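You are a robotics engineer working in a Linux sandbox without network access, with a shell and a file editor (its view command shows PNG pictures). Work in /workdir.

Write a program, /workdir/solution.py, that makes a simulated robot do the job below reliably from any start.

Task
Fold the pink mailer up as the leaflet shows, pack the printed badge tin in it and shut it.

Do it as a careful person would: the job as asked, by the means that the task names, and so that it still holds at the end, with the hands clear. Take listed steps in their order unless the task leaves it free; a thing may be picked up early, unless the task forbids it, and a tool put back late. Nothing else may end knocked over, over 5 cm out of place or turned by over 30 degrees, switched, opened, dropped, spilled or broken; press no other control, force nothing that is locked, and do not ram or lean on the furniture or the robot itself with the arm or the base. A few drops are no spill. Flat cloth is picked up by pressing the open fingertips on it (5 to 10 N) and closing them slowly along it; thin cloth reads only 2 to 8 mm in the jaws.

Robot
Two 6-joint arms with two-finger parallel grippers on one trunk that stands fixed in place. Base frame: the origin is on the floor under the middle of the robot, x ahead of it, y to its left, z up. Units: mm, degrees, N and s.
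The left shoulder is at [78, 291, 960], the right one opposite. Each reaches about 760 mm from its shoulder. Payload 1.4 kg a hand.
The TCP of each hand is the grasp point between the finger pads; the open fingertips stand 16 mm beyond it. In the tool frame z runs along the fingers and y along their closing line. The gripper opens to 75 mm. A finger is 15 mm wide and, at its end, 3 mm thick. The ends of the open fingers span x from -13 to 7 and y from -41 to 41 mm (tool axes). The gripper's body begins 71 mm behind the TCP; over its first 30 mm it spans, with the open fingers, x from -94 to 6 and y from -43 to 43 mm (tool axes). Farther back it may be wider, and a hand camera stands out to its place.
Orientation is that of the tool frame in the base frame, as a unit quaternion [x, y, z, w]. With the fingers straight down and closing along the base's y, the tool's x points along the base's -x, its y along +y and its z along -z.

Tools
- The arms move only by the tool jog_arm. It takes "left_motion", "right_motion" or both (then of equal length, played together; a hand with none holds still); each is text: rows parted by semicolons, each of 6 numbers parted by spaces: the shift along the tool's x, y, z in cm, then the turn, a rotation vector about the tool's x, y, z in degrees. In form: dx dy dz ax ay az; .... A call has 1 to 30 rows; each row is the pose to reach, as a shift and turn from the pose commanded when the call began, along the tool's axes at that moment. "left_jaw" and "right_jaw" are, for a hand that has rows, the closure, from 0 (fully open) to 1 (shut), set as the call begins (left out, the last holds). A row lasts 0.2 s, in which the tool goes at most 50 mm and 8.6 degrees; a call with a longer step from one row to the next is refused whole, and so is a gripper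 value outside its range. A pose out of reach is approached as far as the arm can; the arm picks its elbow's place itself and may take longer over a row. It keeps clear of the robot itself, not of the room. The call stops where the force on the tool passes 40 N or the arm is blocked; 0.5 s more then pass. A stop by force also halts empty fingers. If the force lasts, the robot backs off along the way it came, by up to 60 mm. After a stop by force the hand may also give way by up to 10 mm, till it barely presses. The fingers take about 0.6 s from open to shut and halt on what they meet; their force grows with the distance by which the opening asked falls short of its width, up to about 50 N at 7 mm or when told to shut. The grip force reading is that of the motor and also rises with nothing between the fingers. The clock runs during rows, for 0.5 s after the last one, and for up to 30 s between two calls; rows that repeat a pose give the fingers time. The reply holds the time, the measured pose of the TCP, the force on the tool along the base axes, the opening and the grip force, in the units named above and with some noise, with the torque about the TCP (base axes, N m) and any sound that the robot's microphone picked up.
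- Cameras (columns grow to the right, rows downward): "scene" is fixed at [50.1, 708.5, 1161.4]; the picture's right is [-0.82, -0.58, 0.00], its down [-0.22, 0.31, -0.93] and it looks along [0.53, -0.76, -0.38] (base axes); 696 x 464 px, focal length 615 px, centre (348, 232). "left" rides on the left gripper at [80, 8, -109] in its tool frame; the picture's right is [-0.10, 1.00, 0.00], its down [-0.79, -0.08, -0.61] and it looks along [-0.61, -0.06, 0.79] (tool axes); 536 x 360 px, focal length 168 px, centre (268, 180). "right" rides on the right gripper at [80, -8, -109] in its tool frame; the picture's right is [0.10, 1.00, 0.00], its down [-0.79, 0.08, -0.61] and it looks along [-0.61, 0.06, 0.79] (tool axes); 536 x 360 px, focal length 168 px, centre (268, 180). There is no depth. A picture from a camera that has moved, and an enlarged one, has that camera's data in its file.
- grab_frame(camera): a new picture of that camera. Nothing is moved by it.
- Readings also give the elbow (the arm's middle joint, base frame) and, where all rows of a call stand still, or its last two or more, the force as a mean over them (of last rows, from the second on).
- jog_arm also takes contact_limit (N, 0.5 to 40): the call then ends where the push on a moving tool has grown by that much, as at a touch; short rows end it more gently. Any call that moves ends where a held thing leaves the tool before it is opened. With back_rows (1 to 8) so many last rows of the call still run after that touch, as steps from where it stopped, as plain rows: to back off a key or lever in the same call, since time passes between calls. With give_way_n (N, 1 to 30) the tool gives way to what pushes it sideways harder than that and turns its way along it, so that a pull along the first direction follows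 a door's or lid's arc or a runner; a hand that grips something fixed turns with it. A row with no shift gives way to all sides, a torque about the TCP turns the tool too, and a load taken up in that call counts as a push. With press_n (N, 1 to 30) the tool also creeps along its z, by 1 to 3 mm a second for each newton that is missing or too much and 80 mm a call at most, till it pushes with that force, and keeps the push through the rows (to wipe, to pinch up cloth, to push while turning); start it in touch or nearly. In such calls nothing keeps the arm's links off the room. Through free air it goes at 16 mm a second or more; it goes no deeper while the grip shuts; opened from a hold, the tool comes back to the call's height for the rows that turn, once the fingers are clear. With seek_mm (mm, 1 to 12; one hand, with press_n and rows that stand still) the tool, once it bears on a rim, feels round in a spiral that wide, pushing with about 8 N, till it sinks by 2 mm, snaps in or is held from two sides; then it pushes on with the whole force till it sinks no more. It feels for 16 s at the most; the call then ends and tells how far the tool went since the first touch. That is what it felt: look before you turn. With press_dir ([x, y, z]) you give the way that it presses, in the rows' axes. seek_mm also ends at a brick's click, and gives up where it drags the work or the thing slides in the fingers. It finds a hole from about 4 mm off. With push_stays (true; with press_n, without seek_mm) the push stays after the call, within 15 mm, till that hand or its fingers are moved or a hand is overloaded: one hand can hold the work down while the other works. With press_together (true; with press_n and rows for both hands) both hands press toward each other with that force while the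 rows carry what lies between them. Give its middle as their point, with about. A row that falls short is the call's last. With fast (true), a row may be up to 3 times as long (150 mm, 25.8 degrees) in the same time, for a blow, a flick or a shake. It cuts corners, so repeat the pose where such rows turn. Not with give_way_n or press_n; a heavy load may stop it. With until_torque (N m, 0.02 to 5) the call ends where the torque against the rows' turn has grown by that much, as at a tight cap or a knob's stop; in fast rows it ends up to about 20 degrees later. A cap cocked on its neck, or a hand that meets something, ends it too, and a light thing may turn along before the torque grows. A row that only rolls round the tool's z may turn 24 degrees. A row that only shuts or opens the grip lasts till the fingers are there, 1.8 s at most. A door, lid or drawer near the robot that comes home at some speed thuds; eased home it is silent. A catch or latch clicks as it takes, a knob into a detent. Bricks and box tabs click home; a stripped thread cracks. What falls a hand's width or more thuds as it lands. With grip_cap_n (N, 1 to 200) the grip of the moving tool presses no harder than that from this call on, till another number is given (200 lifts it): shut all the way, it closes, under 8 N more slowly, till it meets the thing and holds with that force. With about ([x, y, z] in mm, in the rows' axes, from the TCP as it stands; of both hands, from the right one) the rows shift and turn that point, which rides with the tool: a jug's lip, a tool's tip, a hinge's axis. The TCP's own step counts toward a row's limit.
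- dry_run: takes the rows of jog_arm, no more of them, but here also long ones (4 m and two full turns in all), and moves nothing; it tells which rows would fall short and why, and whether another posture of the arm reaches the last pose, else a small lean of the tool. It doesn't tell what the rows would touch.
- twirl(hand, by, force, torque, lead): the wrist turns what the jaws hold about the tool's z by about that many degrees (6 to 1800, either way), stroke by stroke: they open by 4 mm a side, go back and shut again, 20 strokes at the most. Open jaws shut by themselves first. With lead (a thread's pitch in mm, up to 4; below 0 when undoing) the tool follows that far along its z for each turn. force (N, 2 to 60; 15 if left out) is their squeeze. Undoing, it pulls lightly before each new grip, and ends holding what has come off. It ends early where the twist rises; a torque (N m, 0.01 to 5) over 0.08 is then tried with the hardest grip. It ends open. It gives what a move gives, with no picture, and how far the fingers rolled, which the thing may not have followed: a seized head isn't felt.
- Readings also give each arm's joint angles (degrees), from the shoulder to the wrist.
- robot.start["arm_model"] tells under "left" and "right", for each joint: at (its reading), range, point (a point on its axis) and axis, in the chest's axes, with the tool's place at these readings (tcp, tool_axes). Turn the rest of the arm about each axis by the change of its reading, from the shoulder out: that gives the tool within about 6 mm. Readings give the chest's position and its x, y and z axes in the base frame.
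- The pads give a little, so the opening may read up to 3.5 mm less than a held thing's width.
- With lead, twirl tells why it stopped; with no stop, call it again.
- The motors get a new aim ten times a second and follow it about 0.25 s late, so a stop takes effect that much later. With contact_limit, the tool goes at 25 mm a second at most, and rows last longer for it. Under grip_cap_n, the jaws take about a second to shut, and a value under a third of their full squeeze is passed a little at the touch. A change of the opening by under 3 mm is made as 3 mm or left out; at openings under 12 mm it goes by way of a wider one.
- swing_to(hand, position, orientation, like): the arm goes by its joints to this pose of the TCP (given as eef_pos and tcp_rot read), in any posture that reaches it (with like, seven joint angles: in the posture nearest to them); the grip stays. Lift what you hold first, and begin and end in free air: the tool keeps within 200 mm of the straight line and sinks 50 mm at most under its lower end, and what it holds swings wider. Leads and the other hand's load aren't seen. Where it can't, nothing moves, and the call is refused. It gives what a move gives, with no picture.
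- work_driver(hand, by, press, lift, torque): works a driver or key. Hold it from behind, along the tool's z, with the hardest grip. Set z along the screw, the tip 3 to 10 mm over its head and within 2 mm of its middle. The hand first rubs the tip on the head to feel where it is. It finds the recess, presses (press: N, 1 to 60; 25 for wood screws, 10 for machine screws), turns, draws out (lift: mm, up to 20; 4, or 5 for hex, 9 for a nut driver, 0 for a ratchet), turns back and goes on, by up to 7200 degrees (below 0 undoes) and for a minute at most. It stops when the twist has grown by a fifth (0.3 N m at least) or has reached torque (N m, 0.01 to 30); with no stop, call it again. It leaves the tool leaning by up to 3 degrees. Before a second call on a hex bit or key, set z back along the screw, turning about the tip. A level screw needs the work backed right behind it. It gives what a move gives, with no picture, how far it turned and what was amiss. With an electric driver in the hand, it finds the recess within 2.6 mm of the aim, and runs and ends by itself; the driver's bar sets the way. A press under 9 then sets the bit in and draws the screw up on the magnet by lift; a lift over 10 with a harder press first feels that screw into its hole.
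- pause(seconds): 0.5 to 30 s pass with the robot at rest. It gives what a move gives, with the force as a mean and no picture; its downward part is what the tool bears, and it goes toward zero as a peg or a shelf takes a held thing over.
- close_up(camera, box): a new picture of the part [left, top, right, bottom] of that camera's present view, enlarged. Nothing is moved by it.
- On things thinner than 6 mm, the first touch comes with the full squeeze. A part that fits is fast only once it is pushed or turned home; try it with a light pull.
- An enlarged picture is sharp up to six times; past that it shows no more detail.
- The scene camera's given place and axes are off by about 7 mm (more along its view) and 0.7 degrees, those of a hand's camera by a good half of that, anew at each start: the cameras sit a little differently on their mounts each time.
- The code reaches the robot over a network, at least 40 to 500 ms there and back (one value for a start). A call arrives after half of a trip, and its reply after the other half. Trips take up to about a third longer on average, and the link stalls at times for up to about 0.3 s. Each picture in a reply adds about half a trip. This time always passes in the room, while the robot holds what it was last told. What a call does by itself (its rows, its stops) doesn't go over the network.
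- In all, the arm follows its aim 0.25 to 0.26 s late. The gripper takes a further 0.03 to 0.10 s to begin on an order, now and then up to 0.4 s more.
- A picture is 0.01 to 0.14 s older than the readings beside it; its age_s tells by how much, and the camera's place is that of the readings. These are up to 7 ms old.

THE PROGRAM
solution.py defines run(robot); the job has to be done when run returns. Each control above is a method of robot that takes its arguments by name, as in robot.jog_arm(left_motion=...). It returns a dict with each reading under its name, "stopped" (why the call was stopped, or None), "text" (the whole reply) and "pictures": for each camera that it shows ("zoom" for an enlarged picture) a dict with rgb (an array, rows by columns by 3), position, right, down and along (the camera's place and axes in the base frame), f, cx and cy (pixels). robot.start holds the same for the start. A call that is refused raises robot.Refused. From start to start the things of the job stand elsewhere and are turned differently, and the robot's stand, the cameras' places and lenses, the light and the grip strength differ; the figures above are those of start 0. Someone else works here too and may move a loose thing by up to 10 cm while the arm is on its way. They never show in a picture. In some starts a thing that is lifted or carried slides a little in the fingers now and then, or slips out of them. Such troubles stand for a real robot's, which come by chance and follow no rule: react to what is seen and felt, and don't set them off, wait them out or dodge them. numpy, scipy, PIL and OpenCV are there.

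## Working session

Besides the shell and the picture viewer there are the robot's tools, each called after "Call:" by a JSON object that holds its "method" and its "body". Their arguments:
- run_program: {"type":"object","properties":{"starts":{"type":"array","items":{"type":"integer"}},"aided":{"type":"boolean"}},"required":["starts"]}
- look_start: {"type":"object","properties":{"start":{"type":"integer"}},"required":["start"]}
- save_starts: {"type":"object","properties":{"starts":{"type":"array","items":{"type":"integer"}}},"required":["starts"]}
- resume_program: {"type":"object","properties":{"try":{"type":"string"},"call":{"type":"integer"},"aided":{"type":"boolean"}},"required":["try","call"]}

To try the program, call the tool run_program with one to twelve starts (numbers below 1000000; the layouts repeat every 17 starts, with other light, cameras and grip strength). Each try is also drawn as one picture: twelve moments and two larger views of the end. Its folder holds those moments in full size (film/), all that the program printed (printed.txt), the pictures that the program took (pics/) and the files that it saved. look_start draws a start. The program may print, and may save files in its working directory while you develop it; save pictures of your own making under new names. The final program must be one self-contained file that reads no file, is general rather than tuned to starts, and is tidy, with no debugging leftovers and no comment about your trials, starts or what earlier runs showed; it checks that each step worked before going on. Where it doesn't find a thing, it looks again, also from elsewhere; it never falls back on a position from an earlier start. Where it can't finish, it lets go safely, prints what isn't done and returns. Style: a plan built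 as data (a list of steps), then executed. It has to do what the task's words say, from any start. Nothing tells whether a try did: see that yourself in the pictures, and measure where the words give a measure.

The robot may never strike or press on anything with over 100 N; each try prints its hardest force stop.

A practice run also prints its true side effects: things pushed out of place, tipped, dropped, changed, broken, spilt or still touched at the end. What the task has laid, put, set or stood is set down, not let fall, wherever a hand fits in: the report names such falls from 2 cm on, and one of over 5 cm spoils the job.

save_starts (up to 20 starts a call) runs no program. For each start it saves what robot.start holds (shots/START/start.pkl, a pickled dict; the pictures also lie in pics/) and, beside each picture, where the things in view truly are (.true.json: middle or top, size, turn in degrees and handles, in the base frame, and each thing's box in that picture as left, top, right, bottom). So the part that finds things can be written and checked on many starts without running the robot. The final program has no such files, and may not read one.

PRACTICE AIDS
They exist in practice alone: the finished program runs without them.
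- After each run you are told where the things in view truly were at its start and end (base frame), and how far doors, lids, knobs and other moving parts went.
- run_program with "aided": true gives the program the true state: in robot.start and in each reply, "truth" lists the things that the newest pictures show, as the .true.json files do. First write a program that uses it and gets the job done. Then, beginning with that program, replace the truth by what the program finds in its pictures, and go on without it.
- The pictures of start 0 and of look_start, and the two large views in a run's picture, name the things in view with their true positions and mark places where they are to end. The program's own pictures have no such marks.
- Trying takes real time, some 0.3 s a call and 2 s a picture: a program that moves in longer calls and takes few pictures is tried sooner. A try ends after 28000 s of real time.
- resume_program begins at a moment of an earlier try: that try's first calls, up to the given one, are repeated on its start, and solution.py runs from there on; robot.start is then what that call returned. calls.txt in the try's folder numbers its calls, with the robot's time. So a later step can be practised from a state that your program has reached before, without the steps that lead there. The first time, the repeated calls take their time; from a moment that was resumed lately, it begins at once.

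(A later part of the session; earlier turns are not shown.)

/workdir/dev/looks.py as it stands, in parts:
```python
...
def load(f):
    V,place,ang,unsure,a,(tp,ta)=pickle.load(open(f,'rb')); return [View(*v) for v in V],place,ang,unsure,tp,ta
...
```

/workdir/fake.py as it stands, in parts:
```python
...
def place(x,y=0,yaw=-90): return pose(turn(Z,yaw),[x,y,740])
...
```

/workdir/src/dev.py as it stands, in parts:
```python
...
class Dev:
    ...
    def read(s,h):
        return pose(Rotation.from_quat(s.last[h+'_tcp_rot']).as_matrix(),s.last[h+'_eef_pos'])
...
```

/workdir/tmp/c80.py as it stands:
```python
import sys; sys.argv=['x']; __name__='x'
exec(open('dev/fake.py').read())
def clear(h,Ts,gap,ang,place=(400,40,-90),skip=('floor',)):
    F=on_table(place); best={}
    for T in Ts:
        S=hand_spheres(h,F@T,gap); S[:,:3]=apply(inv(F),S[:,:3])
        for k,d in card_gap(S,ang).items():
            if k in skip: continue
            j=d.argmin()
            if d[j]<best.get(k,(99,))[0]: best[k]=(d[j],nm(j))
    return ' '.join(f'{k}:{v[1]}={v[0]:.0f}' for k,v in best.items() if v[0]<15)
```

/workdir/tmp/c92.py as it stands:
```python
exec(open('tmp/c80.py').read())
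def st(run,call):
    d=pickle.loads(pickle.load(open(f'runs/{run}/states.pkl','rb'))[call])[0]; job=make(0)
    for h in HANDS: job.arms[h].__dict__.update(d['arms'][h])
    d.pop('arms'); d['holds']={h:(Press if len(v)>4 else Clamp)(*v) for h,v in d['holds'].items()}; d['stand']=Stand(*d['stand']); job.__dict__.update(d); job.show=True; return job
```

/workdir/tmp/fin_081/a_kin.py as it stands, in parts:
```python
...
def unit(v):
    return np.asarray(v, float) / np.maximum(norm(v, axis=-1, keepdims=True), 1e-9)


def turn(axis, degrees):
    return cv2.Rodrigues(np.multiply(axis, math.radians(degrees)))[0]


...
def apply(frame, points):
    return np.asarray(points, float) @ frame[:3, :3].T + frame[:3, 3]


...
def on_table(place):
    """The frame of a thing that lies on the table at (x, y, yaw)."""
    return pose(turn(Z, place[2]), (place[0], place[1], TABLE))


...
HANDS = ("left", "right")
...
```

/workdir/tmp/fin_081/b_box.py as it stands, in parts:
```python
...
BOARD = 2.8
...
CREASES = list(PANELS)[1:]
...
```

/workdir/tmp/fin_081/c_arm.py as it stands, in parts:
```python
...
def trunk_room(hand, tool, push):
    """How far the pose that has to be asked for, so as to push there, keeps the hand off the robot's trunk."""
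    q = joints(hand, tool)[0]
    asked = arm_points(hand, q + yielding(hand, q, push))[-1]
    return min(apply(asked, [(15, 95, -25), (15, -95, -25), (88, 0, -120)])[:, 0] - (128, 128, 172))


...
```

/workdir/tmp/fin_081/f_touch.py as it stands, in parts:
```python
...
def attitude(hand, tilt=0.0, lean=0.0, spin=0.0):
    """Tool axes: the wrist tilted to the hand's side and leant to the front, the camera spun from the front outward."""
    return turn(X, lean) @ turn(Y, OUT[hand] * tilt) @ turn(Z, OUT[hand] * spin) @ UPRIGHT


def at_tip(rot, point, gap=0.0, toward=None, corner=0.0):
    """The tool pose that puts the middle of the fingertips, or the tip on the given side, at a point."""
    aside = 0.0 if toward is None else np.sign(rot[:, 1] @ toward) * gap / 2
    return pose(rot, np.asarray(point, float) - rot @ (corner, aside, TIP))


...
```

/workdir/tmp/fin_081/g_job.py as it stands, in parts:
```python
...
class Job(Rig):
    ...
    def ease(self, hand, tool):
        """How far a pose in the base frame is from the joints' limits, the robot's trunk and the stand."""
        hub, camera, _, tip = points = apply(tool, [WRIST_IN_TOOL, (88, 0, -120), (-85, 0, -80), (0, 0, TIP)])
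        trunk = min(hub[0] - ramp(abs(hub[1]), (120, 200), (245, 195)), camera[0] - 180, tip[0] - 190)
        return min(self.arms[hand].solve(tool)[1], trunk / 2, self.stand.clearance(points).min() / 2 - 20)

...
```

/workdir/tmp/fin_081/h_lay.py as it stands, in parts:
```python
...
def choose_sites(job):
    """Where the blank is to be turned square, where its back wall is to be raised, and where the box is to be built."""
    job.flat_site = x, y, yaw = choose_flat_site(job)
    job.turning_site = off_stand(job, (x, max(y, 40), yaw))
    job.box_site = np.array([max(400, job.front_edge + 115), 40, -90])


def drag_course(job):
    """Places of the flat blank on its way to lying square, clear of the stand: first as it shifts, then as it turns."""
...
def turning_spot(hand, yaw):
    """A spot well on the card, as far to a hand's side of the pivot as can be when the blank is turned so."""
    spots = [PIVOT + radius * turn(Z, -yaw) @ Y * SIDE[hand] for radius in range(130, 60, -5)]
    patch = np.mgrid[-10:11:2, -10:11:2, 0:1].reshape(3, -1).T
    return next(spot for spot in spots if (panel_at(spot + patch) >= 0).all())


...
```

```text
truly, at the start (base frame, mm): pink mailer middle [380.0, 241.0, 741.0], turned -76.0 degrees; printed badge tin middle [387.0, -121.0, 752.0], turned -165.0 degrees; pink mailer inside top [384.0, 242.0, 743.0], turned -76.0 degrees; pink mailer right front ear middle [328.0, 110.0, 741.0], turned to -0.0 degrees (shut 90.0, open 0.0); pink mailer front wall middle [300.0, 221.0, 741.0], turned to 0.0 degrees (shut 90.0, open 0.0); pink mailer left front ear middle [274.0, 333.0, 741.0], turned to -0.0 degrees (shut 90.0, open 0.0); pink mailer left outer wall middle [352.0, 357.0, 741.0], turned to -0.0 degrees (shut 90.0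, open 0.0); pink mailer right inner wall middle [423.0, 67.0, 741.0], turned to 0.0 degrees (shut 90.0, open 0.0); pink mailer left wall top middle [345.0, 386.0, 741.0], turned to 0.0 degrees (shut 90.0, open 0.0); pink mailer right wall top middle [416.0, 95.0, 741.0], turned to 0.0 degrees (shut 90.0, open 0.0); pink mailer right outer wall middle [409.0, 124.0, 741.0], turned to -0.0 degrees (shut 90.0, open 0.0); pink mailer left inner wall middle [338.0, 415.0, 741.0], turned to 0.0 degrees (shut 90.0, open 0.0); pink mailer left back ear middle [432.0, 372.0, 741.0], turned to 0.0 degrees (shut 90.0, open 0.0); pink mailer back wall middle [461.0, 261.0, 741.0], turned to -0.0 degrees (shut 90.0, open 0.0); pink mailer right back ear middle [487.0, 149.0, 741.0], turned to 0.0 degrees (shut 90.0, open 0.0); pink mailer left lid wing middle [517.0, 379.0, 741.0], turned to 0.0 degrees (shut 90.0, open 0.0)
truly, at the end (base frame, mm): pink mailer right wall top middle [367.0, -91.0, 795.0], turned to 90.0 degrees (shut 90.0, open 0.0); pink mailer left wall top middle [387.0, 88.0, 795.0], turned to 89.9 degrees (shut 90.0, open 0.0); pink mailer right outer wall middle [366.0, -95.0, 768.0], turned to 89.5 degrees (shut 90.0, open 0.0); pink mailer right lid wing middle [368.0, -84.0, 773.0], turned to 88.8 degrees (shut 90.0, open 0.0); pink mailer left outer wall middle [388.0, 91.0, 768.0], turned to 89.5 degrees (shut 90.0, open 0.0); pink mailer right inner wall middle [367.0, -88.0, 768.0], turned to 89.2 degrees (shut 90.0, open 0.0); pink mailer left inner wall middle [387.0, 84.0, 768.0], turned to 89.3 degrees (shut 90.0, open 0.0); pink mailer lid middle [378.0, -2.0, 792.0], turned to 91.4 degrees (shut 90.0, open 0.0); pink mailer front wall middle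 [321.0, 5.0, 768.0], turned to 89.4 degrees (shut 90.0, open 0.0); mailer leaflet middle [724.0, 70.0, 873.0], turned -97.0 degrees
truly, parts that move: pink mailer right front ear turns from 90 (shut) to 0 (open) degrees: -0 at the start, -37.4 to 172 on the way, 89.5 at the end; pink mailer front wall turns from 90 (shut) to 0 (open) degrees: 0 at the start, 0 to 149.4 on the way, 89.4 at the end; pink mailer left front ear turns from 90 (shut) to 0 (open) degrees: -0 at the start, -38.5 to 172 on the way, 89.5 at the end; pink mailer left outer wall turns from 90 (shut) to 0 (open) degrees: -0 at the start, -9.2 to 90.5 on the way, 89.5 at the end; pink mailer right inner wall turns from 90 (shut) to 0 (open) degrees: 0 at the start, 0 to 109.7 on the way, 89.2 at the end; pink mailer left wall top turns from 90 (shut) to 0 (open) degrees: 0 at the start, 0 to 98.5 on the way, 89.9 at the end; pink mailer right wall top turns from 90 (shut) to 0 (open) degrees: 0 at the start, -0.3 to 98.1 on the way, 90 at the end; pink mailer right outer wall turns from 90 (shut) to 0 (open) degrees: -0 at the start, -0.3 to 90.5 on the way, 89.5 at the end
The mailer is folded, packed and shut.

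start 119: the program ran to its end; ended at 1436 s after 558 calls; force stops 0; side effects: none; picture: runs/081_start119/film.png
truly, at the start (base frame, mm): pink mailer middle [453.0, 84.0, 741.0], turned -43.0 degrees; printed badge tin middle [498.0, -179.0, 752.0], turned 51.0 degrees; pink mailer inside top [455.0, 87.0, 743.0], turned -43.0 degrees; pink mailer left wall top middle [343.0, 186.0, 741.0], turned to 0.0 degrees (shut 90.0, open 0.0); pink mailer left outer wall middle [365.0, 166.0, 741.0], turned to -0.0 degrees (shut 90.0, open 0.0); pink mailer left inner wall middle [321.0, 206.0, 741.0], turned to 0.0 degrees (shut 90.0, open 0.0); pink mailer left back ear middle [424.0, 222.0, 741.0], turned to 0.0 degrees (shut 90.0, open 0.0); pink mailer left front ear middle [313.0, 102.0, 741.0], turned to -0.0 degrees (shut 90.0, open 0.0); pink mailer back wall middle [509.0, 145.0, 741.0], turned to -0.0 degrees (shut 90.0, open 0.0); pink mailer front wall middle [396.0, 23.0, 741.0], turned to 0.0 degrees (shut 90.0, open 0.0); pink mailer left lid wing middle [491.0, 274.0, 741.0], turned to 0.0 degrees (shut 90.0, open 0.0); pink mailer lid middle [564.0, 205.0, 741.0], turned to -0.0 degrees (shut 90.0, open 0.0); pink mailer right outer wall middle [541.0, 2.0, 741.0], turned to -0.0 degrees (shut 90.0, open 0.0); pink mailer right back ear middle [592.0, 66.0, 741.0], turned to 0.0 degrees (shut 90.0, open 0.0); pink mailer right front ear middle [481.0, -54.0, 741.0], turned to -0.0 degrees (shut 90.0, open 0.0); pink mailer tuck flap middle [617.0, 262.0, 741.0], turned to -0.0 degrees (shut 90.0, open 0.0)
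truly, at the end (base frame, mm): pink mailer middle [401.0, 75.0, 741.0], turned -86.0 degrees; printed badge tin middle [408.0, 46.0, 755.0], turned 96.0 degrees; pink mailer inside top [405.0, 75.0, 743.0], turned -86.0 degrees; pink mailer left lid wing middle [452.0, 180.0, 851.0], turned to 1.2 degrees (shut 90.0, open 0.0); pink mailer right lid wing middle [466.0, -22.0, 851.0], turned to -0.9 degrees (shut 90.0, open 0.0); pink mailer left wall top middle [395.0, 165.0, 795.0], turned to 90.0 degrees (shut 90.0, open 0.0); pink mailer right wall top middle [407.0, -15.0, 795.0], turned to 90.0 degrees (shut 90.0, open 0.0); pink mailer left outer wall middle [395.0, 169.0, 768.0], turned to 89.5 degrees (shut 90.0, open 0.0); pink mailer right outer wall middle [407.0, -18.0, 768.0], turned to 89.5 degrees (shut 90.0, open 0.0); pink mailer left inner wall middle [395.0, 161.0, 768.0], turned to 89.2 degrees (shut 90.0, open 0.0); pink mailer right inner wall middle [406.0, -11.0, 768.0], turned to 89.2 degrees (shut 90.0, open 0.0); pink mailer tuck flap middle [462.0, 79.0, 927.0], turned to -0.1 degrees (shut 90.0, open 0.0); pink mailer lid middle [459.0, 79.0, 849.0], turned to -1.2 degrees (shut 90.0, open 0.0); pink mailer front wall middle [344.0, 72.0, 768.0], turned to 89.4 degrees (shut 90.0, open 0.0); pink mailer back wall middle [457.0, 79.0, 768.0], turned to 89.4 degrees (shut 90.0, open 0.0)
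truly, parts that move: pink mailer left wall top turns from 90 (shut) to 0 (open) degrees: 0 at the start, 0 to 98.5 on the way, 90 at the end; pink mailer left outer wall turns from 90 (shut) to 0 (open) degrees: -0 at the start, -0 to 90.5 on the way, 89.5 at the end; pink mailer left inner wall turns from 90 (shut) to 0 (open) degrees: 0 at the start, 0 to 109.3 on the way, 89.2 at the end; pink mailer left back ear turns from 90 (shut) to 0 (open) degrees: 0 at the start, -30.5 to 171.6 on the way, 89.5 at the end; pink mailer left front ear turns from 90 (shut) to 0 (open) degrees: -0 at the start, -34.4 to 172 on the way, 89.5 at the end; pink mailer back wall turns from 90 (shut) to 0 (open) degrees: -0 at the start, -0 to 148.2 on the way, 89.4 at the end; pink mailer front wall turns from 90 (shut) to 0 (open) degrees: 0 at the start, 0 to 148.3 on the way, 89.4 at the end; pink mailer left lid wing turns from 90 (shut) to 0 (open) degrees: 0 at the start, 0 to 5.8 on the way, 1.2 at the end
Stopped: the tin is not to be seen. Not done: pack the tin; bring the left wing within reach; bend the left wing; crease the left wing; bring the right wing within reach; bend the right wing; crease the right wing; bend the tuck flap; crease the tuck flap; bring the box between the hands; crease the lid; tuck the flap in; press the lid home; take the hands away.

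start 120: the program ran to its end; ended at 1412 s after 599 calls; force stops 0; side effects: none; picture: runs/081_start120/film.png
truly, at the start (base frame, mm): pink mailer middle [372.0, 339.0, 741.0], turned -60.0 degrees; printed badge tin middle [361.0, -11.0, 752.0], turned -26.0 degrees; pink mailer inside top [375.0, 341.0, 743.0], turned -60.0 degrees; pink mailer left outer wall middle [311.0, 443.0, 741.0], turned to -0.0 degrees (shut 90.0, open 0.0); pink mailer left wall top middle [296.0, 469.0, 741.0], turned to 0.0 degrees (shut 90.0, open 0.0); pink mailer left inner wall middle [281.0, 494.0, 741.0], turned to 0.0 degrees (shut 90.0, open 0.0); pink mailer left back ear middle [384.0, 480.0, 741.0], turned to 0.0 degrees (shut 90.0, open 0.0); pink mailer left front ear middle [243.0, 397.0, 741.0], turned to -0.0 degrees (shut 90.0, open 0.0); pink mailer back wall middle [443.0, 381.0, 741.0], turned to -0.0 degrees (shut 90.0, open 0.0); pink mailer front wall middle [300.0, 298.0, 741.0], turned to 0.0 degrees (shut 90.0, open 0.0); pink mailer left lid wing middle [464.0, 510.0, 741.0], turned to 0.0 degrees (shut 90.0, open 0.0); pink mailer lid middle [514.0, 422.0, 741.0], turned to -0.0 degrees (shut 90.0, open 0.0); pink mailer right front ear middle [359.0, 199.0, 741.0], turned to -0.0 degrees (shut 90.0, open 0.0); pink mailer right outer wall middle [432.0, 236.0, 741.0], turned to -0.0 degrees (shut 90.0, open 0.0); pink mailer right back ear middle [500.0, 282.0, 741.0], turned to 0.0 degrees (shut 90.0, open 0.0); pink mailer tuck flap middle [581.0, 461.0, 741.0], turned to -0.0 degrees (shut 90.0, open 0.0)
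truly, at the end (base frame, mm): pink mailer right wall top middle [387.0, -84.0, 795.0], turned to 89.9 degrees (shut 90.0, open 0.0); pink mailer left wall top middle [400.0, 96.0, 795.0], turned to 90.0 degrees (shut 90.0, open 0.0); pink mailer right outer wall middle [387.0, -87.0, 768.0], turned to 89.5 degrees (shut 90.0, open 0.0); pink mailer right lid wing middle [388.0, -76.0, 773.0], turned to 88.8 degrees (shut 90.0, open 0.0); pink mailer left outer wall middle [400.0, 99.0, 768.0], turned to 89.5 degrees (shut 90.0, open 0.0); pink mailer right inner wall middle [387.0, -80.0, 768.0], turned to 89.3 degrees (shut 90.0, open 0.0); pink mailer left inner wall middle [400.0, 92.0, 768.0], turned to 89.3 degrees (shut 90.0, open 0.0); pink mailer lid middle [394.0, 6.0, 792.0], turned to 91.3 degrees (shut 90.0, open 0.0); pink mailer front wall middle [337.0, 10.0, 768.0], turned to 89.3 degrees (shut 90.0, open 0.0); mailer leaflet middle [720.0, 181.0, 873.0], turned -94.0 degrees
truly, parts that move: pink mailer left outer wall turns from 90 (shut) to 0 (open) degrees: -0 at the start, -0 to 90.5 on the way, 89.5 at the end; pink mailer left wall top turns from 90 (shut) to 0 (open) degrees: 0 at the start, 0 to 98.6 on the way, 90 at the end; pink mailer left inner wall turns from 90 (shut) to 0 (open) degrees: 0 at the start, 0 to 109.3 on the way, 89.3 at the end; pink mailer left back ear turns from 90 (shut) to 0 (open) degrees: 0 at the start, -29.1 to 171.4 on the way, 89.5 at the end; pink mailer left front ear turns from 90 (shut) to 0 (open) degrees: -0 at the start, -43.2 to 172 on the way, 89.5 at the end; pink mailer back wall turns from 90 (shut) to 0 (open) degrees: -0 at the start, -0 to 148.3 on the way, 91.1 at the end; pink mailer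 front wall turns from 90 (shut) to 0 (open) degrees: 0 at the start, 0 to 150.7 on the way, 89.3 at the end; pink mailer left lid wing turns from 90 (shut) to 0 (open) degrees: 0 at the start, 0 to 168.3 on the way, 89.9 at the end
The mailer is folded, packed and shut.

start 121: the program ran to its end; ended at 1410 s after 644 calls; force stops 0; side effects: none; picture: runs/081_start121/film.png
truly, at the start (base frame, mm): pink mailer middle [308.0, 65.0, 741.0], turned 16.0 degrees; printed badge tin middle [326.0, -163.0, 752.0], turned 158.0 degrees; pink mailer inside top [306.0, 69.0, 743.0], turned 16.0 degrees; pink mailer back wall middle [285.0, 145.0, 741.0], turned to -0.0 degrees (shut 90.0, open 0.0); pink mailer lid middle [262.0, 223.0, 741.0], turned to -0.0 degrees (shut 90.0, open 0.0); pink mailer right back ear middle [395.0, 176.0, 741.0], turned to 0.0 degrees (shut 90.0, open 0.0); pink mailer right lid wing middle [359.0, 252.0, 741.0], turned to 0.0 degrees (shut 90.0, open 0.0); pink mailer front wall middle [331.0, -14.0, 741.0], turned to 0.0 degrees (shut 90.0, open 0.0); pink mailer left front ear middle [220.0, -45.0, 741.0], turned to -0.0 degrees (shut 90.0, open 0.0); pink mailer right outer wall middle [423.0, 99.0, 741.0], turned to -0.0 degrees (shut 90.0, open 0.0); pink mailer left back ear middle [175.0, 112.0, 741.0], turned to 0.0 degrees (shut 90.0, open 0.0); pink mailer left lid wing middle [164.0, 196.0, 741.0], turned to 0.0 degrees (shut 90.0, open 0.0); pink mailer right wall top middle [452.0, 107.0, 741.0], turned to 0.0 degrees (shut 90.0, open 0.0); pink mailer left outer wall middle [192.0, 32.0, 741.0], turned to -0.0 degrees (shut 90.0, open 0.0); pink mailer tuck flap middle [240.0, 298.0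, 741.0], turned to -0.0 degrees (shut 90.0, open 0.0); pink mailer right inner wall middle [480.0, 115.0, 741.0], turned to 0.0 degrees (shut 90.0, open 0.0)
truly, at the end (base frame, mm): pink mailer right wall top middle [381.0, -90.0, 795.0], turned to 89.7 degrees (shut 90.0, open 0.0); pink mailer left wall top middle [399.0, 90.0, 795.0], turned to 90.1 degrees (shut 90.0, open 0.0); pink mailer right outer wall middle [381.0, -93.0, 768.0], turned to 89.5 degrees (shut 90.0, open 0.0); pink mailer left outer wall middle [399.0, 93.0, 768.0], turned to 89.5 degrees (shut 90.0, open 0.0); pink mailer right lid wing middle [382.0, -82.0, 773.0], turned to 88.8 degrees (shut 90.0, open 0.0); pink mailer right inner wall middle [382.0, -86.0, 769.0], turned to 89.5 degrees (shut 90.0, open 0.0); pink mailer left inner wall middle [398.0, 86.0, 768.0], turned to 89.1 degrees (shut 90.0, open 0.0); pink mailer lid middle [391.0, 0.0, 792.0], turned to 91.5 degrees (shut 90.0, open 0.0); pink mailer front wall middle [333.0, 6.0, 768.0], turned to 89.4 degrees (shut 90.0, open 0.0); pink mailer back wall middle [446.0, -5.0, 768.0], turned to 90.9 degrees (shut 90.0, open 0.0); mailer leaflet middle [706.0, 65.0, 873.0], turned -89.0 degrees
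truly, parts that move: pink mailer back wall turns from 90 (shut) to 0 (open) degrees: -0 at the start, -0 to 148.6 on the way, 90.9 at the end; pink mailer lid turns from 90 (shut) to 0 (open) degrees: -0 at the start, -6.1 to 91.5 on the way, 91.5 at the end; pink mailer right back ear turns from 90 (shut) to 0 (open) degrees: 0 at the start, -28.3 to 170.6 on the way, 89.5 at the end; pink mailer right lid wing turns from 90 (shut) to 0 (open) degrees: 0 at the start, 0 to 166 on the way, 88.8 at the end; pink mailer front wall turns from 90 (shut) to 0 (open) degrees: 0 at the start, 0 to 149 on the way, 89.4 at the end; pink mailer left front ear turns from 90 (shut) to 0 (open) degrees: -0 at the start, -36.7 to 172 on the way, 89.5 at the end; pink mailer right outer wall turns from 90 (shut) to 0 (open) degrees: -0 at the start, -0 to 90.5 on the way, 89.5 at the end; pink mailer left back ear turns from 90 (shut) to 0 (open) degrees: 0 at the start, -28.9 to 171.2 on the way, 89.5 at the end
The mailer is folded, packed and shut.

start 122: the program ran to its end; ended at 1514 s after 649 calls; force stops 0; side effects: none; picture: runs/081_start122/film.png
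truly, at the start (base frame, mm): pink mailer middle [467.0, 47.0, 741.0], turned 45.0 degrees; printed badge tin middle [502.0, -166.0, 752.0], turned 76.0 degrees; pink mailer inside top [464.0, 49.0, 743.0], turned 45.0 degrees; pink mailer tuck flap middle [296.0, 218.0, 741.0], turned to -0.0 degrees (shut 90.0, open 0.0); pink mailer right lid wing middle [422.0, 235.0, 741.0], turned to 0.0 degrees (shut 90.0, open 0.0); pink mailer lid middle [351.0, 163.0, 741.0], turned to -0.0 degrees (shut 90.0, open 0.0); small yellow t-shirt middle [447.0, 758.0, 775.0], its own corners (two of the hem, then the upper outer ends) [[369.0, 751.0, 745.0], [441.0, 761.0, 745.0], [498.0, 657.0, 745.0], [393.0, 833.0, 745.0]], the middle of its top edge [532.0, 734.0, 749.0], 21% lying open; pink mailer right back ear middle [491.0, 185.0, 741.0], turned to 0.0 degrees (shut 90.0, open 0.0)
truly, at the end (base frame, mm): pink mailer right wall top middle [377.0, -97.0, 795.0], turned to 89.9 degrees (shut 90.0, open 0.0); pink mailer left wall top middle [394.0, 83.0, 795.0], turned to 90.2 degrees (shut 90.0, open 0.0); pink mailer right outer wall middle [377.0, -100.0, 768.0], turned to 89.5 degrees (shut 90.0, open 0.0); pink mailer left outer wall middle [395.0, 86.0, 768.0], turned to 89.5 degrees (shut 90.0, open 0.0); pink mailer right lid wing middle [378.0, -86.0, 773.0], turned to 96.0 degrees (shut 90.0, open 0.0); pink mailer left inner wall middle [394.0, 79.0, 768.0], turned to 89.0 degrees (shut 90.0, open 0.0); pink mailer lid middle [386.0, -7.0, 792.0], turned to 91.4 degrees (shut 90.0, open 0.0); pink mailer front wall middle [329.0, -1.0, 768.0], turned to 89.4 degrees (shut 90.0, open 0.0)
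truly, parts that move: pink mailer tuck flap turns from 90 (shut) to 0 (open) degrees: -0 at the start, -17.3 to 137.2 on the way, 88.1 at the end; pink mailer right lid wing turns from 90 (shut) to 0 (open) degrees: 0 at the start, 0 to 168.1 on the way, 96 at the end; pink mailer lid turns from 90 (shut) to 0 (open) degrees: -0 at the start, -6.7 to 91.4 on the way, 91.4 at the end; pink mailer right back ear turns from 90 (shut) to 0 (open) degrees: 0 at the start, -27.8 to 172 on the way, 89.5 at the end; pink mailer left inner wall turns from 90 (shut) to 0 (open) degrees: 0 at the start, 0 to 105.3 on the way, 89 at the end; pink mailer left wall top turns from 90 (shut) to 0 (open) degrees: 0 at the start, 0 to 99.1 on the way, 90.2 at the end; pink mailer left outer wall turns from 90 (shut) to 0 (open) degrees: -0 at the start, -10 to 90.5 on the way, 89.5 at the end; pink mailer left front ear turns from 90 (shut) to 0 (open) degrees: -0 at the start, -32.7 to 172 on the way, 89.5 at the end
The mailer is folded, packed and shut.

start 123: the program ran to its end; ended at 469 s after 217 calls; force stops 0; side effects: none; picture: runs/081_start123/film.png
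truly, at the start (base frame, mm): pink mailer middle [369.0, 231.0, 741.0], turned 35.0 degrees; printed badge tin middle [361.0, -168.0, 752.0], turned 177.0 degrees; pink mailer inside top [366.0, 234.0, 743.0], turned 35.0 degrees; pink mailer left front ear middle [321.0, 98.0, 741.0], turned to -0.0 degrees (shut 90.0, open 0.0); pink mailer left inner wall middle [222.0, 128.0, 741.0], turned to 0.0 degrees (shut 90.0, open 0.0); pink mailer left wall top middle [246.0, 145.0, 741.0], turned to 0.0 degrees (shut 90.0, open 0.0); pink mailer back wall middle [321.0, 299.0, 741.0], turned to -0.0 degrees (shut 90.0, open 0.0); pink mailer left outer wall middle [270.0, 162.0, 741.0], turned to -0.0 degrees (shut 90.0, open 0.0); pink mailer lid middle [275.0, 366.0, 741.0], turned to -0.0 degrees (shut 90.0, open 0.0); pink mailer right back ear middle [416.0, 363.0, 741.0], turned to 0.0 degrees (shut 90.0, open 0.0); pink mailer left back ear middle [228.0, 232.0, 741.0], turned to 0.0 degrees (shut 90.0, open 0.0); pink mailer right lid wing middle [357.0, 424.0, 741.0], turned to 0.0 degrees (shut 90.0, open 0.0); pink mailer left lid wing middle [191.0, 309.0, 741.0], turned to 0.0 degrees (shut 90.0, open 0.0); pink mailer tuck flap middle [230.0, 429.0, 741.0], turned to -0.0 degrees (shut 90.0, open 0.0); pink mailer right outer wall middle [467.0, 299.0, 741.0], turned to -0.0 degrees (shut 90.0, open 0.0); pink mailer front wall middle [416.0, 163.0, 741.0], turned to 0.0 degrees (shut 90.0, open 0.0)
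truly, at the end (base frame, mm): pink mailer middle [290.0, 0.0, 742.0], turned 0.0 degrees; printed badge tin middle [471.0, -331.0, 752.0], turned 89.0 degrees; pink mailer inside top [290.0, 4.0, 743.0], turned 0.0 degrees; pink mailer tuck flap middle [289.0, 243.0, 742.0], turned to 0.0 degrees (shut 90.0, open 0.0); pink mailer lid middle [289.0, 165.0, 741.0], turned to 0.0 degrees (shut 90.0, open 0.0); pink mailer right lid wing middle [390.0, 166.0, 742.0], turned to 0.1 degrees (shut 90.0, open 0.0); pink mailer back wall middle [289.0, 84.0, 742.0], turned to -0.0 degrees (shut 90.0, open 0.0); pink mailer front wall middle [290.0, -82.0, 741.0], turned to 0.0 degrees (shut 90.0, open 0.0); pink mailer left lid wing middle [188.0, 166.0, 742.0], turned to 0.1 degrees (shut 90.0, open 0.0); pink mailer right front ear middle [404.0, -81.0, 742.0], turned to 0.0 degrees (shut 90.0, open 0.0); pink mailer right back ear middle [404.0, 82.0, 742.0], turned to 0.0 degrees (shut 90.0, open 0.0); pink mailer left back ear middle [175.0, 82.0, 742.0], turned to 0.0 degrees (shut 90.0, open 0.0); pink mailer left front ear middle [175.0, -82.0, 742.0], turned to 0.0 degrees (shut 90.0, open 0.0); pink mailer right outer wall middle [410.0, 1.0, 742.0], turned to 0.0 degrees (shut 90.0, open 0.0); pink mailer right wall top middle [439.0, 1.0, 742.0], turned to -0.0 degrees (shut 90.0, open 0.0); pink mailer left outer wall middle [170.0, 0.0, 742.0], turned to 0.0 degrees (shut 90.0, open 0.0)
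truly, parts that move: pink mailer left front ear turns from 90 (shut) to 0 (open) degrees: -0 at the start, -0 to -0 on the way, 0 at the end; pink mailer left inner wall turns from 90 (shut) to 0 (open) degrees: 0 at the start, 0 to 0 on the way, 0 at the end; pink mailer left wall top turns from 90 (shut) to 0 (open) degrees: 0 at the start, 0 to 0 on the way, 0 at the end; pink mailer back wall turns from 90 (shut) to 0 (open) degrees: -0 at the start, -0 to -0 on the way, -0 at the end; pink mailer left outer wall turns from 90 (shut) to 0 (open) degrees: -0 at the start, -0 to 0.1 on the way, 0 at the end; pink mailer lid turns from 90 (shut) to 0 (open) degrees: -0 at the start, -0 to -0 on the way, 0 at the end; pink mailer right back ear turns from 90 (shut) to 0 (open) degrees: 0 at the start, 0 to 0 on the way, 0 at the end; pink mailer left back ear turns from 90 (shut) to 0 (open) degrees: 0 at the start, 0 to 0 on the way, 0 at the end
Stopped: left hand out of reach, approached as far as the arm can: row 2 (row 2: the arm would meet the robot's body; short by 5.0 mm and 1.0 degrees). Not done: lay the blank square before the robot; give the blank room beside the leaflet; sight the blank where it lies now; lift the back wall; raise the back wall; crease the back wall; slide the blank forward; lift the front wall; raise the front wall; straighten the left front ear; crease the front wall; fold the left front ear in; fold the left back ear in; fold the right front ear in; fold the right back ear in; square the walls; lift the left side flap; lift the right side flap; roll the right side over the ears and lock it; roll the left side over the ears and lock it; pack the tin; bring the left wing within reach; bend the left wing; crease the left wing; bring the right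 wing within reach; bend the right wing; crease the right wing; bend the tuck flap; crease the tuck flap; bring the box between the hands; crease the lid; tuck the flap in; press the lid home; take the hands away.

start 124: the program ran to its end; ended at 1497 s after 611 calls; force stops 0; side effects: none; picture: runs/081_start124/film.png
truly, at the start (base frame, mm): pink mailer middle [353.0, 272.0, 741.0], turned -94.0 degrees; printed badge tin middle [410.0, -36.0, 752.0], turned -76.0 degrees; pink mailer inside top [357.0, 272.0, 743.0], turned -94.0 degrees; pink mailer left front ear middle [280.0, 393.0, 741.0], turned to -0.0 degrees (shut 90.0, open 0.0); pink mailer front wall middle [270.0, 278.0, 741.0], turned to 0.0 degrees (shut 90.0, open 0.0); pink mailer left outer wall middle [362.0, 392.0, 741.0], turned to -0.0 degrees (shut 90.0, open 0.0); pink mailer left wall top middle [364.0, 422.0, 741.0], turned to 0.0 degrees (shut 90.0, open 0.0); pink mailer left inner wall middle [366.0, 451.0, 741.0], turned to 0.0 degrees (shut 90.0, open 0.0); pink mailer left back ear middle [443.0, 381.0, 741.0], turned to 0.0 degrees (shut 90.0, open 0.0); pink mailer back wall middle [436.0, 266.0, 741.0], turned to -0.0 degrees (shut 90.0, open 0.0); pink mailer right front ear middle [263.0, 164.0, 741.0], turned to -0.0 degrees (shut 90.0, open 0.0); pink mailer right outer wall middle [344.0, 153.0, 741.0], turned to -0.0 degrees (shut 90.0, open 0.0); pink mailer right wall top middle [342.0, 123.0, 741.0], turned to 0.0 degrees (shut 90.0, open 0.0); pink mailer left lid wing middle [525.0, 361.0, 741.0], turned to 0.0 degrees (shut 90.0, open 0.0); pink mailer right back ear middle [426.0, 152.0, 741.0], turned to 0.0 degrees (shut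 90.0, open 0.0); pink mailer lid middle [517.0, 260.0, 741.0], turned to -0.0 degrees (shut 90.0, open 0.0)
truly, at the end (base frame, mm): pink mailer middle [386.0, -2.0, 741.0], turned -95.0 degrees; pink mailer right wall top middle [379.0, -92.0, 795.0], turned to 90.2 degrees (shut 90.0, open 0.0); pink mailer left wall top middle [393.0, 88.0, 795.0], turned to 90.0 degrees (shut 90.0, open 0.0); pink mailer right outer wall middle [378.0, -95.0, 768.0], turned to 89.5 degrees (shut 90.0, open 0.0); pink mailer right lid wing middle [380.0, -83.0, 773.0], turned to 90.6 degrees (shut 90.0, open 0.0); pink mailer left outer wall middle [393.0, 91.0, 768.0], turned to 89.5 degrees (shut 90.0, open 0.0); pink mailer right inner wall middle [379.0, -88.0, 768.0], turned to 89.0 degrees (shut 90.0, open 0.0); pink mailer left inner wall middle [393.0, 84.0, 768.0], turned to 89.3 degrees (shut 90.0, open 0.0); pink mailer lid middle [387.0, -2.0, 792.0], turned to 91.4 degrees (shut 90.0, open 0.0); pink mailer front wall middle [329.0, 3.0, 768.0], turned to 89.4 degrees (shut 90.0, open 0.0); mailer leaflet middle [738.0, 255.0, 873.0], turned -97.0 degrees
truly, parts that move: pink mailer left front ear turns from 90 (shut) to 0 (open) degrees: -0 at the start, -41.5 to 172 on the way, 89.5 at the end; pink mailer front wall turns from 90 (shut) to 0 (open) degrees: 0 at the start, 0 to 150.3 on the way, 89.4 at the end; pink mailer left outer wall turns from 90 (shut) to 0 (open) degrees: -0 at the start, -0 to 90.5 on the way, 89.5 at the end; pink mailer left wall top turns from 90 (shut) to 0 (open) degrees: 0 at the start, 0 to 98.5 on the way, 90 at the end; pink mailer left inner wall turns from 90 (shut) to 0 (open) degrees: 0 at the start, 0 to 109.8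 on the way, 89.3 at the end; pink mailer left back ear turns from 90 (shut) to 0 (open) degrees: 0 at the start, -29.1 to 170.7 on the way, 89.5 at the end; pink mailer back wall turns from 90 (shut) to 0 (open) degrees: -0 at the start, -0 to 148.3 on the way, 91 at the end; pink mailer right front ear turns from 90 (shut) to 0 (open) degrees: -0 at the start, -41.1 to 172 on the way, 89.5 at the end
The mailer is folded, packed and shut.

start 125: the program ran to its end; ended at 1369 s after 575 calls; force stops 0; side effects: none; picture: runs/081_start125/film.png
truly, at the start (base frame, mm): pink mailer middle [455.0, 126.0, 741.0], turned -94.0 degrees; printed badge tin middle [486.0, -176.0, 752.0], turned 115.0 degrees; pink mailer inside top [459.0, 126.0, 743.0], turned -94.0 degrees; pink mailer front wall middle [372.0, 131.0, 741.0], turned to 0.0 degrees (shut 90.0, open 0.0); pink mailer left front ear middle [381.0, 245.0, 741.0], turned to -0.0 degrees (shut 90.0, open 0.0); pink mailer right front ear middle [366.0, 17.0, 741.0], turned to -0.0 degrees (shut 90.0, open 0.0); pink mailer left outer wall middle [462.0, 246.0, 741.0], turned to -0.0 degrees (shut 90.0, open 0.0); pink mailer right outer wall middle [447.0, 6.0, 741.0], turned to -0.0 degrees (shut 90.0, open 0.0); pink mailer left wall top middle [464.0, 276.0, 741.0], turned to 0.0 degrees (shut 90.0, open 0.0); pink mailer left inner wall middle [466.0, 305.0, 741.0], turned to 0.0 degrees (shut 90.0, open 0.0); pink mailer right wall top middle [445.0, -24.0, 741.0], turned to 0.0 degrees (shut 90.0, open 0.0); pink mailer back wall middle [538.0, 121.0, 741.0], turned to -0.0 degrees (shut 90.0, open 0.0); pink mailer right inner wall middle [444.0, -53.0, 741.0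], turned to 0.0 degrees (shut 90.0, open 0.0); pink mailer left back ear middle [544.0, 235.0, 741.0], turned to 0.0 degrees (shut 90.0, open 0.0); pink mailer right back ear middle [529.0, 6.0, 741.0], turned to 0.0 degrees (shut 90.0, open 0.0); pink mailer lid middle [619.0, 116.0, 741.0], turned to -0.0 degrees (shut 90.0, open 0.0)
truly, at the end (base frame, mm): pink mailer middle [384.0, 10.0, 741.0], turned -93.0 degrees; pink mailer right wall top middle [380.0, -80.0, 795.0], turned to 89.9 degrees (shut 90.0, open 0.0); pink mailer left wall top middle [389.0, 100.0, 795.0], turned to 90.0 degrees (shut 90.0, open 0.0); pink mailer right outer wall middle [380.0, -83.0, 768.0], turned to 89.5 degrees (shut 90.0, open 0.0); pink mailer left outer wall middle [389.0, 104.0, 768.0], turned to 89.5 degrees (shut 90.0, open 0.0); pink mailer right lid wing middle [380.0, -71.0, 773.0], turned to 91.1 degrees (shut 90.0, open 0.0); pink mailer right inner wall middle [380.0, -76.0, 769.0], turned to 89.3 degrees (shut 90.0, open 0.0); pink mailer left inner wall middle [389.0, 97.0, 768.0], turned to 89.3 degrees (shut 90.0, open 0.0); pink mailer lid middle [385.0, 10.0, 792.0], turned to 91.2 degrees (shut 90.0, open 0.0); pink mailer front wall middle [327.0, 13.0, 768.0], turned to 89.2 degrees (shut 90.0, open 0.0)
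truly, parts that move: pink mailer front wall turns from 90 (shut) to 0 (open) degrees: 0 at the start, 0 to 149 on the way, 89.2 at the end; pink mailer left front ear turns from 90 (shut) to 0 (open) degrees: -0 at the start, -37 to 172 on the way, 89.5 at the end; pink mailer right front ear turns from 90 (shut) to 0 (open) degrees: -0 at the start, -36.2 to 172 on the way, 89.5 at the end; pink mailer left outer wall turns from 90 (shut) to 0 (open) degrees: -0 at the start, -0 to 90.5 on the way, 89.5 at the end; pink mailer right outer wall turns from 90 (shut) to 0 (open) degrees: -0 at the start, -0 to 90.5 on the way, 89.5 at the end; pink mailer left wall top turns from 90 (shut) to 0 (open) degrees: 0 at the start, 0 to 98.7 on the way, 90 at the end; pink mailer left inner wall turns from 90 (shut) to 0 (open) degrees: 0 at the start, 0 to 106.4 on the way, 89.3 at the end; pink mailer right wall top turns from 90 (shut) to 0 (open) degrees: 0 at the start, -0.3 to 98.4 on the way, 89.9 at the end
The mailer is folded, packed and shut.

start 126: the program ran to its end; ended at 1386 s after 574 calls; force stops 0; side effects: none; picture: runs/081_start126/film.png
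truly, at the start (base frame, mm): pink mailer middle [414.0, 132.0, 741.0], turned -99.0 degrees; printed badge tin middle [447.0, -219.0, 752.0], turned 117.0 degrees; pink mailer inside top [418.0, 131.0, 743.0], turned -99.0 degrees; pink mailer front wall middle [332.0, 144.0, 741.0], turned to 0.0 degrees (shut 90.0, open 0.0); pink mailer left front ear middle [350.0, 257.0, 741.0], turned to -0.0 degrees (shut 90.0, open 0.0); pink mailer left outer wall middle [432.0, 250.0, 741.0], turned to -0.0 degrees (shut 90.0, open 0.0); pink mailer left wall top middle [437.0, 280.0, 741.0], turned to 0.0 degrees (shut 90.0, open 0.0); pink mailer left inner wall middle [441.0, 309.0, 741.0], turned to 0.0 degrees (shut 90.0, open 0.0); pink mailer back wall middle [496.0, 119.0, 741.0], turned to -0.0 degrees (shut 90.0, open 0.0); pink mailer right front ear middle [316.0, 31.0, 741.0], turned to -0.0 degrees (shut 90.0, open 0.0); pink mailer left back ear middle [512.0, 233.0, 741.0], turned to 0.0 degrees (shut 90.0, open 0.0); pink mailer right outer wall middle [396.0, 13.0, 741.0], turned to -0.0 degrees (shut 90.0, open 0.0); pink mailer right wall top middle [391.0, -16.0, 741.0], turned to 0.0 degrees (shut 90.0, open 0.0); pink mailer right back ear middle [477.0, 6.0, 741.0], turned to 0.0 degrees (shut 90.0, open 0.0); pink mailer right inner wall middle [387.0, -45.0, 741.0], turned to 0.0 degrees (shut 90.0, open 0.0); pink mailer lid middle [576.0, 107.0, 741.0], turned to -0.0 degrees (shut 90.0, open 0.0)
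truly, at the end (base frame, mm): pink mailer middle [396.0, -9.0, 741.0], turned -95.0 degrees; pink mailer right wall top middle [387.0, -99.0, 795.0], turned to 89.9 degrees (shut 90.0, open 0.0); pink mailer left wall top middle [404.0, 81.0, 795.0], turned to 90.2 degrees (shut 90.0, open 0.0); pink mailer right outer wall middle [387.0, -102.0, 768.0], turned to 89.5 degrees (shut 90.0, open 0.0); pink mailer left outer wall middle [404.0, 84.0, 768.0], turned to 89.5 degrees (shut 90.0, open 0.0); pink mailer right lid wing middle [388.0, -91.0, 773.0], turned to 88.8 degrees (shut 90.0, open 0.0); pink mailer right inner wall middle [388.0, -95.0, 768.0], turned to 89.3 degrees (shut 90.0, open 0.0); pink mailer left inner wall middle [404.0, 77.0, 768.0], turned to 89.0 degrees (shut 90.0, open 0.0); pink mailer lid middle [396.0, -9.0, 792.0], turned to 91.4 degrees (shut 90.0, open 0.0); pink mailer front wall middle [339.0, -4.0, 768.0], turned to 89.4 degrees (shut 90.0, open 0.0)
truly, parts that move: pink mailer front wall turns from 90 (shut) to 0 (open) degrees: 0 at the start, 0 to 147.5 on the way, 89.4 at the end; pink mailer left front ear turns from 90 (shut) to 0 (open) degrees: -0 at the start, -31.5 to 172 on the way, 89.5 at the end; pink mailer left outer wall turns from 90 (shut) to 0 (open) degrees: -0 at the start, -0 to 90.5 on the way, 89.5 at the end; pink mailer left wall top turns from 90 (shut) to 0 (open) degrees: 0 at the start, 0 to 98.8 on the way, 90.2 at the end; pink mailer left inner wall turns from 90 (shut) to 0 (open) degrees: 0 at the start, 0 to 107.4 on the way, 89 at the end; pink mailer back wall turns from 90 (shut) to 0 (open) degrees: -0 at the start, -0 to 147.7 on the way, 91 at the end; pink mailer right front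 ear turns from 90 (shut) to 0 (open) degrees: -0 at the start, -30.1 to 172 on the way, 89.5 at the end; pink mailer left back ear turns from 90 (shut) to 0 (open) degrees: 0 at the start, -27.9 to 170.3 on the way, 89.5 at the end
The mailer is folded, packed and shut.
```

```bash
cd /workdir; ls runs/081_start119/pics/*right.png | tail -32 | sed 's/.*pics.//;s/_right.png//' | tr '\n' ' '; python3 - <<'E'
import json,glob
from PIL import Image, ImageDraw
fs=[f for f in sorted(glob.glob('/workdir/runs/081_start119/pics/*right.json'))[-34:] if not glob.glob(f[:-14]+'%03d_left.json'%(int(f[-14:-11])-1))]
for f in fs: print(f[-14:-11],json.load(open(f))['position'])
im=Image.new('RGB',(536*3,360))
for i,f in enumerate(fs[:3]):
    p=Image.open(f[:-4]+'png').convert('RGB'); ImageDraw.Draw(p).text((5,5),f[-14:-11],fill=(255,255,0)); im.paste(p,(i*536,0))
im.save('/workdir/tmp/m119.png')
E
tail -44 runs/081_start123/calls.txt | head -16 | awk '{printf "%s %.1f %s; ", $1, $2-p, $4; p=$2}'
```

```text
476 479 482 498 501 503 506 509 511 513 515 517 533 536 538 541 544 546 548 550 552 568 571 573 576 579 581 583 585 587 603 606 460 [529.1, -381.0, 893.4]
462 [588.5, -395.6, 921.1]
476 [393.3, -94.1, 984.3]
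503 [379.6, -60.1, 987.4]
511 [413.5, -96.4, 861.9]
513 [263.4, -161.3, 1014.4]
515 [271.9, -119.6, 1013.6]
517 [278.4, -198.9, 1015.4]
538 [385.8, -60.2, 987.2]
546 [416.5, -93.7, 864.2]
548 [263.1, -160.4, 1016.5]
550 [272.4, -118.8, 1013.9]
552 [277.2, -199.6, 1016.0]
573 [389.6, -61.1, 985.2]
581 [414.5, -95.7, 860.0]
583 [263.4, -160.1, 1015.6]
585 [272.6, -119.4, 1014.0]
587 [276.9, -199.2, 1015.4]
174 384.3 jog_arm; 175 1.1 swing_to; 176 1.2 swing_to; 177 2.7 jog_arm; 178 0.4 grab_frame; 179 1.0 grab_frame; 180 4.9 jog_arm; 181 0.4 grab_frame; 182 0.8 grab_frame; 183 4.2 jog_arm; 184 2.8 jog_arm; 185 1.5 jog_arm; 186 1.2 swing_to; 187 1.1 swing_to; 188 1.5 jog_arm; 189 1.6 jog_arm; 
```

View /workdir/tmp/m119.png

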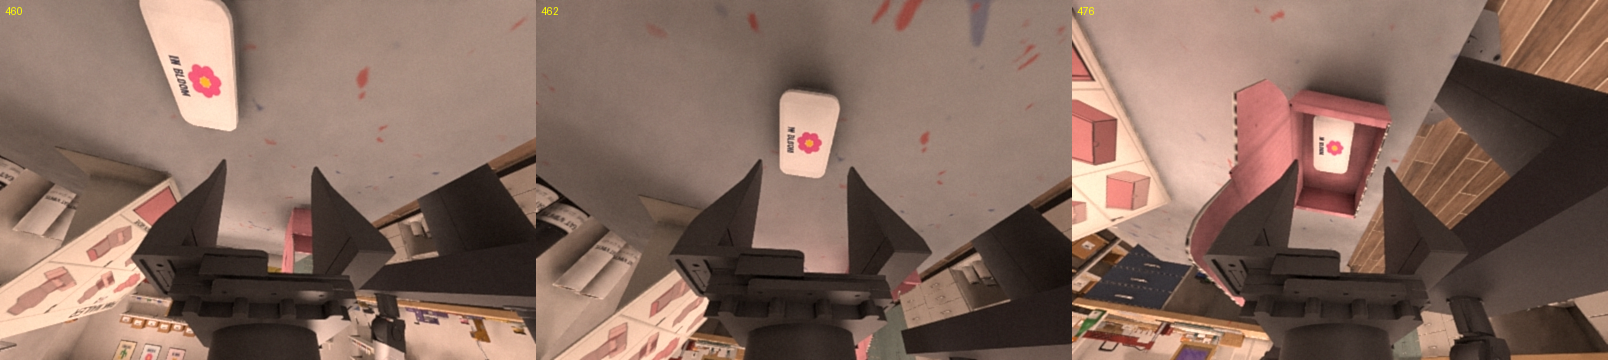

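```bash
cd /workdir && cat > tmp/c128.py <<'E'
exec(open('tmp/c92.py').read())
np.set_printoptions(precision=0,suppress=True,linewidth=200)
def main():
  for r in ('078_start1755','078_start106'):
    job=st(r,22); job.show=False; choose_sites(job); job.place=np.array([290.,0,0])
    shift,swing=drag_course(job); swing=swing[:math.ceil(len(swing)/math.ceil(len(swing)/13))]; course=shift+swing
    print(r,job.turning_site,course[-1])
    for hand in HANDS:
        spot=turning_spot(hand,(job.place[2]+swing[-1][2])/2)
        tips=[apply(on_table(p),spot+(BOARD+3)*Z) for p in [job.place,*course]]; pushes=8*(0.45*unit(np.diff(tips,axis=0))-Z)
        print(' ',hand,tips[0],tips[-1],[(t,l,round(min(job.ease(hand,at_tip(R,tip)) for tip in tips)),round(min(trunk_room(hand,at_tip(R,tip),p) for tip,p in zip(tips[1:],pushes)))) for t in (28,42) for l in (-20,-10,0,10,20) for R in [turn(Z,-90)@attitude(hand,t,l,90)]])
  ang={**dict.fromkeys(CREASES,90.),'lid':0,'tuck':0,'left wing':0,'right wing':0}
  for tilt in (5,20):
    R=attitude('right',tilt,11,90)
    for a in ((355,185),(330,70)):
      for b in (175,245): print(tilt,a,b,clear('right',[at_tip(R,p) for p in np.linspace((*a,23),(b,5,26),20)],55,ang))
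main()
E
python3 tmp/c128.py
```

```text
078_start1755 [232.  40. -87.] [246.   8. -44.]
  left [242. 168. 746.] [327. 163. 746.] [(28, -20, 20, 6), (28, -10, 20, -13), (28, 0, 18, -29), (28, 10, 2, -40), (28, 20, -13, -44), (42, -20, 20, 2), (42, -10, 20, -16), (42, 0, 14, -31), (42, 10, 3, -43), (42, 20, -10, -48)]
  right [338. -74. 746.] [230. -78. 746.] [(28, -20, 20, 5), (28, -10, 10, -11), (28, 0, -6, -24), (28, 10, -21, -32), (28, 20, -37, -34), (42, -20, 20, -2), (42, -10, 20, -18), (42, 0, 8, -30), (42, 10, -7, -38), (42, 20, -21, -38)]
078_start106 [246.  40. -87.] [260.   8. -44.]
  left [242. 168. 746.] [341. 163. 746.] [(28, -20, 26, 59), (28, -10, 26, 44), (28, 0, 20, 30), (28, 10, 8, 18), (28, 20, -8, 10), (42, -20, 26, 53), (42, -10, 26, 41), (42, 0, 17, 28), (42, 10, 7, 18), (42, 20, -5, 12)]
  right [338. -74. 746.] [245. -78. 746.] [(28, -20, 27, 19), (28, -10, 17, 2), (28, 0, 1, -12), (28, 10, -14, -20), (28, 20, -30, -23), (42, -20, 27, 12), (42, -10, 27, -4), (42, 0, 15, -17), (42, 10, 0, -25), (42, 20, -14, -27)]
5 (355, 185) 175 right wing:fing=-1
5 (355, 185) 245 
5 (330, 70) 175 right wing:rail=14
5 (330, 70) 245 
20 (355, 185) 175 
20 (355, 185) 245 
20 (330, 70) 175 
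20 (330, 70) 245 
```

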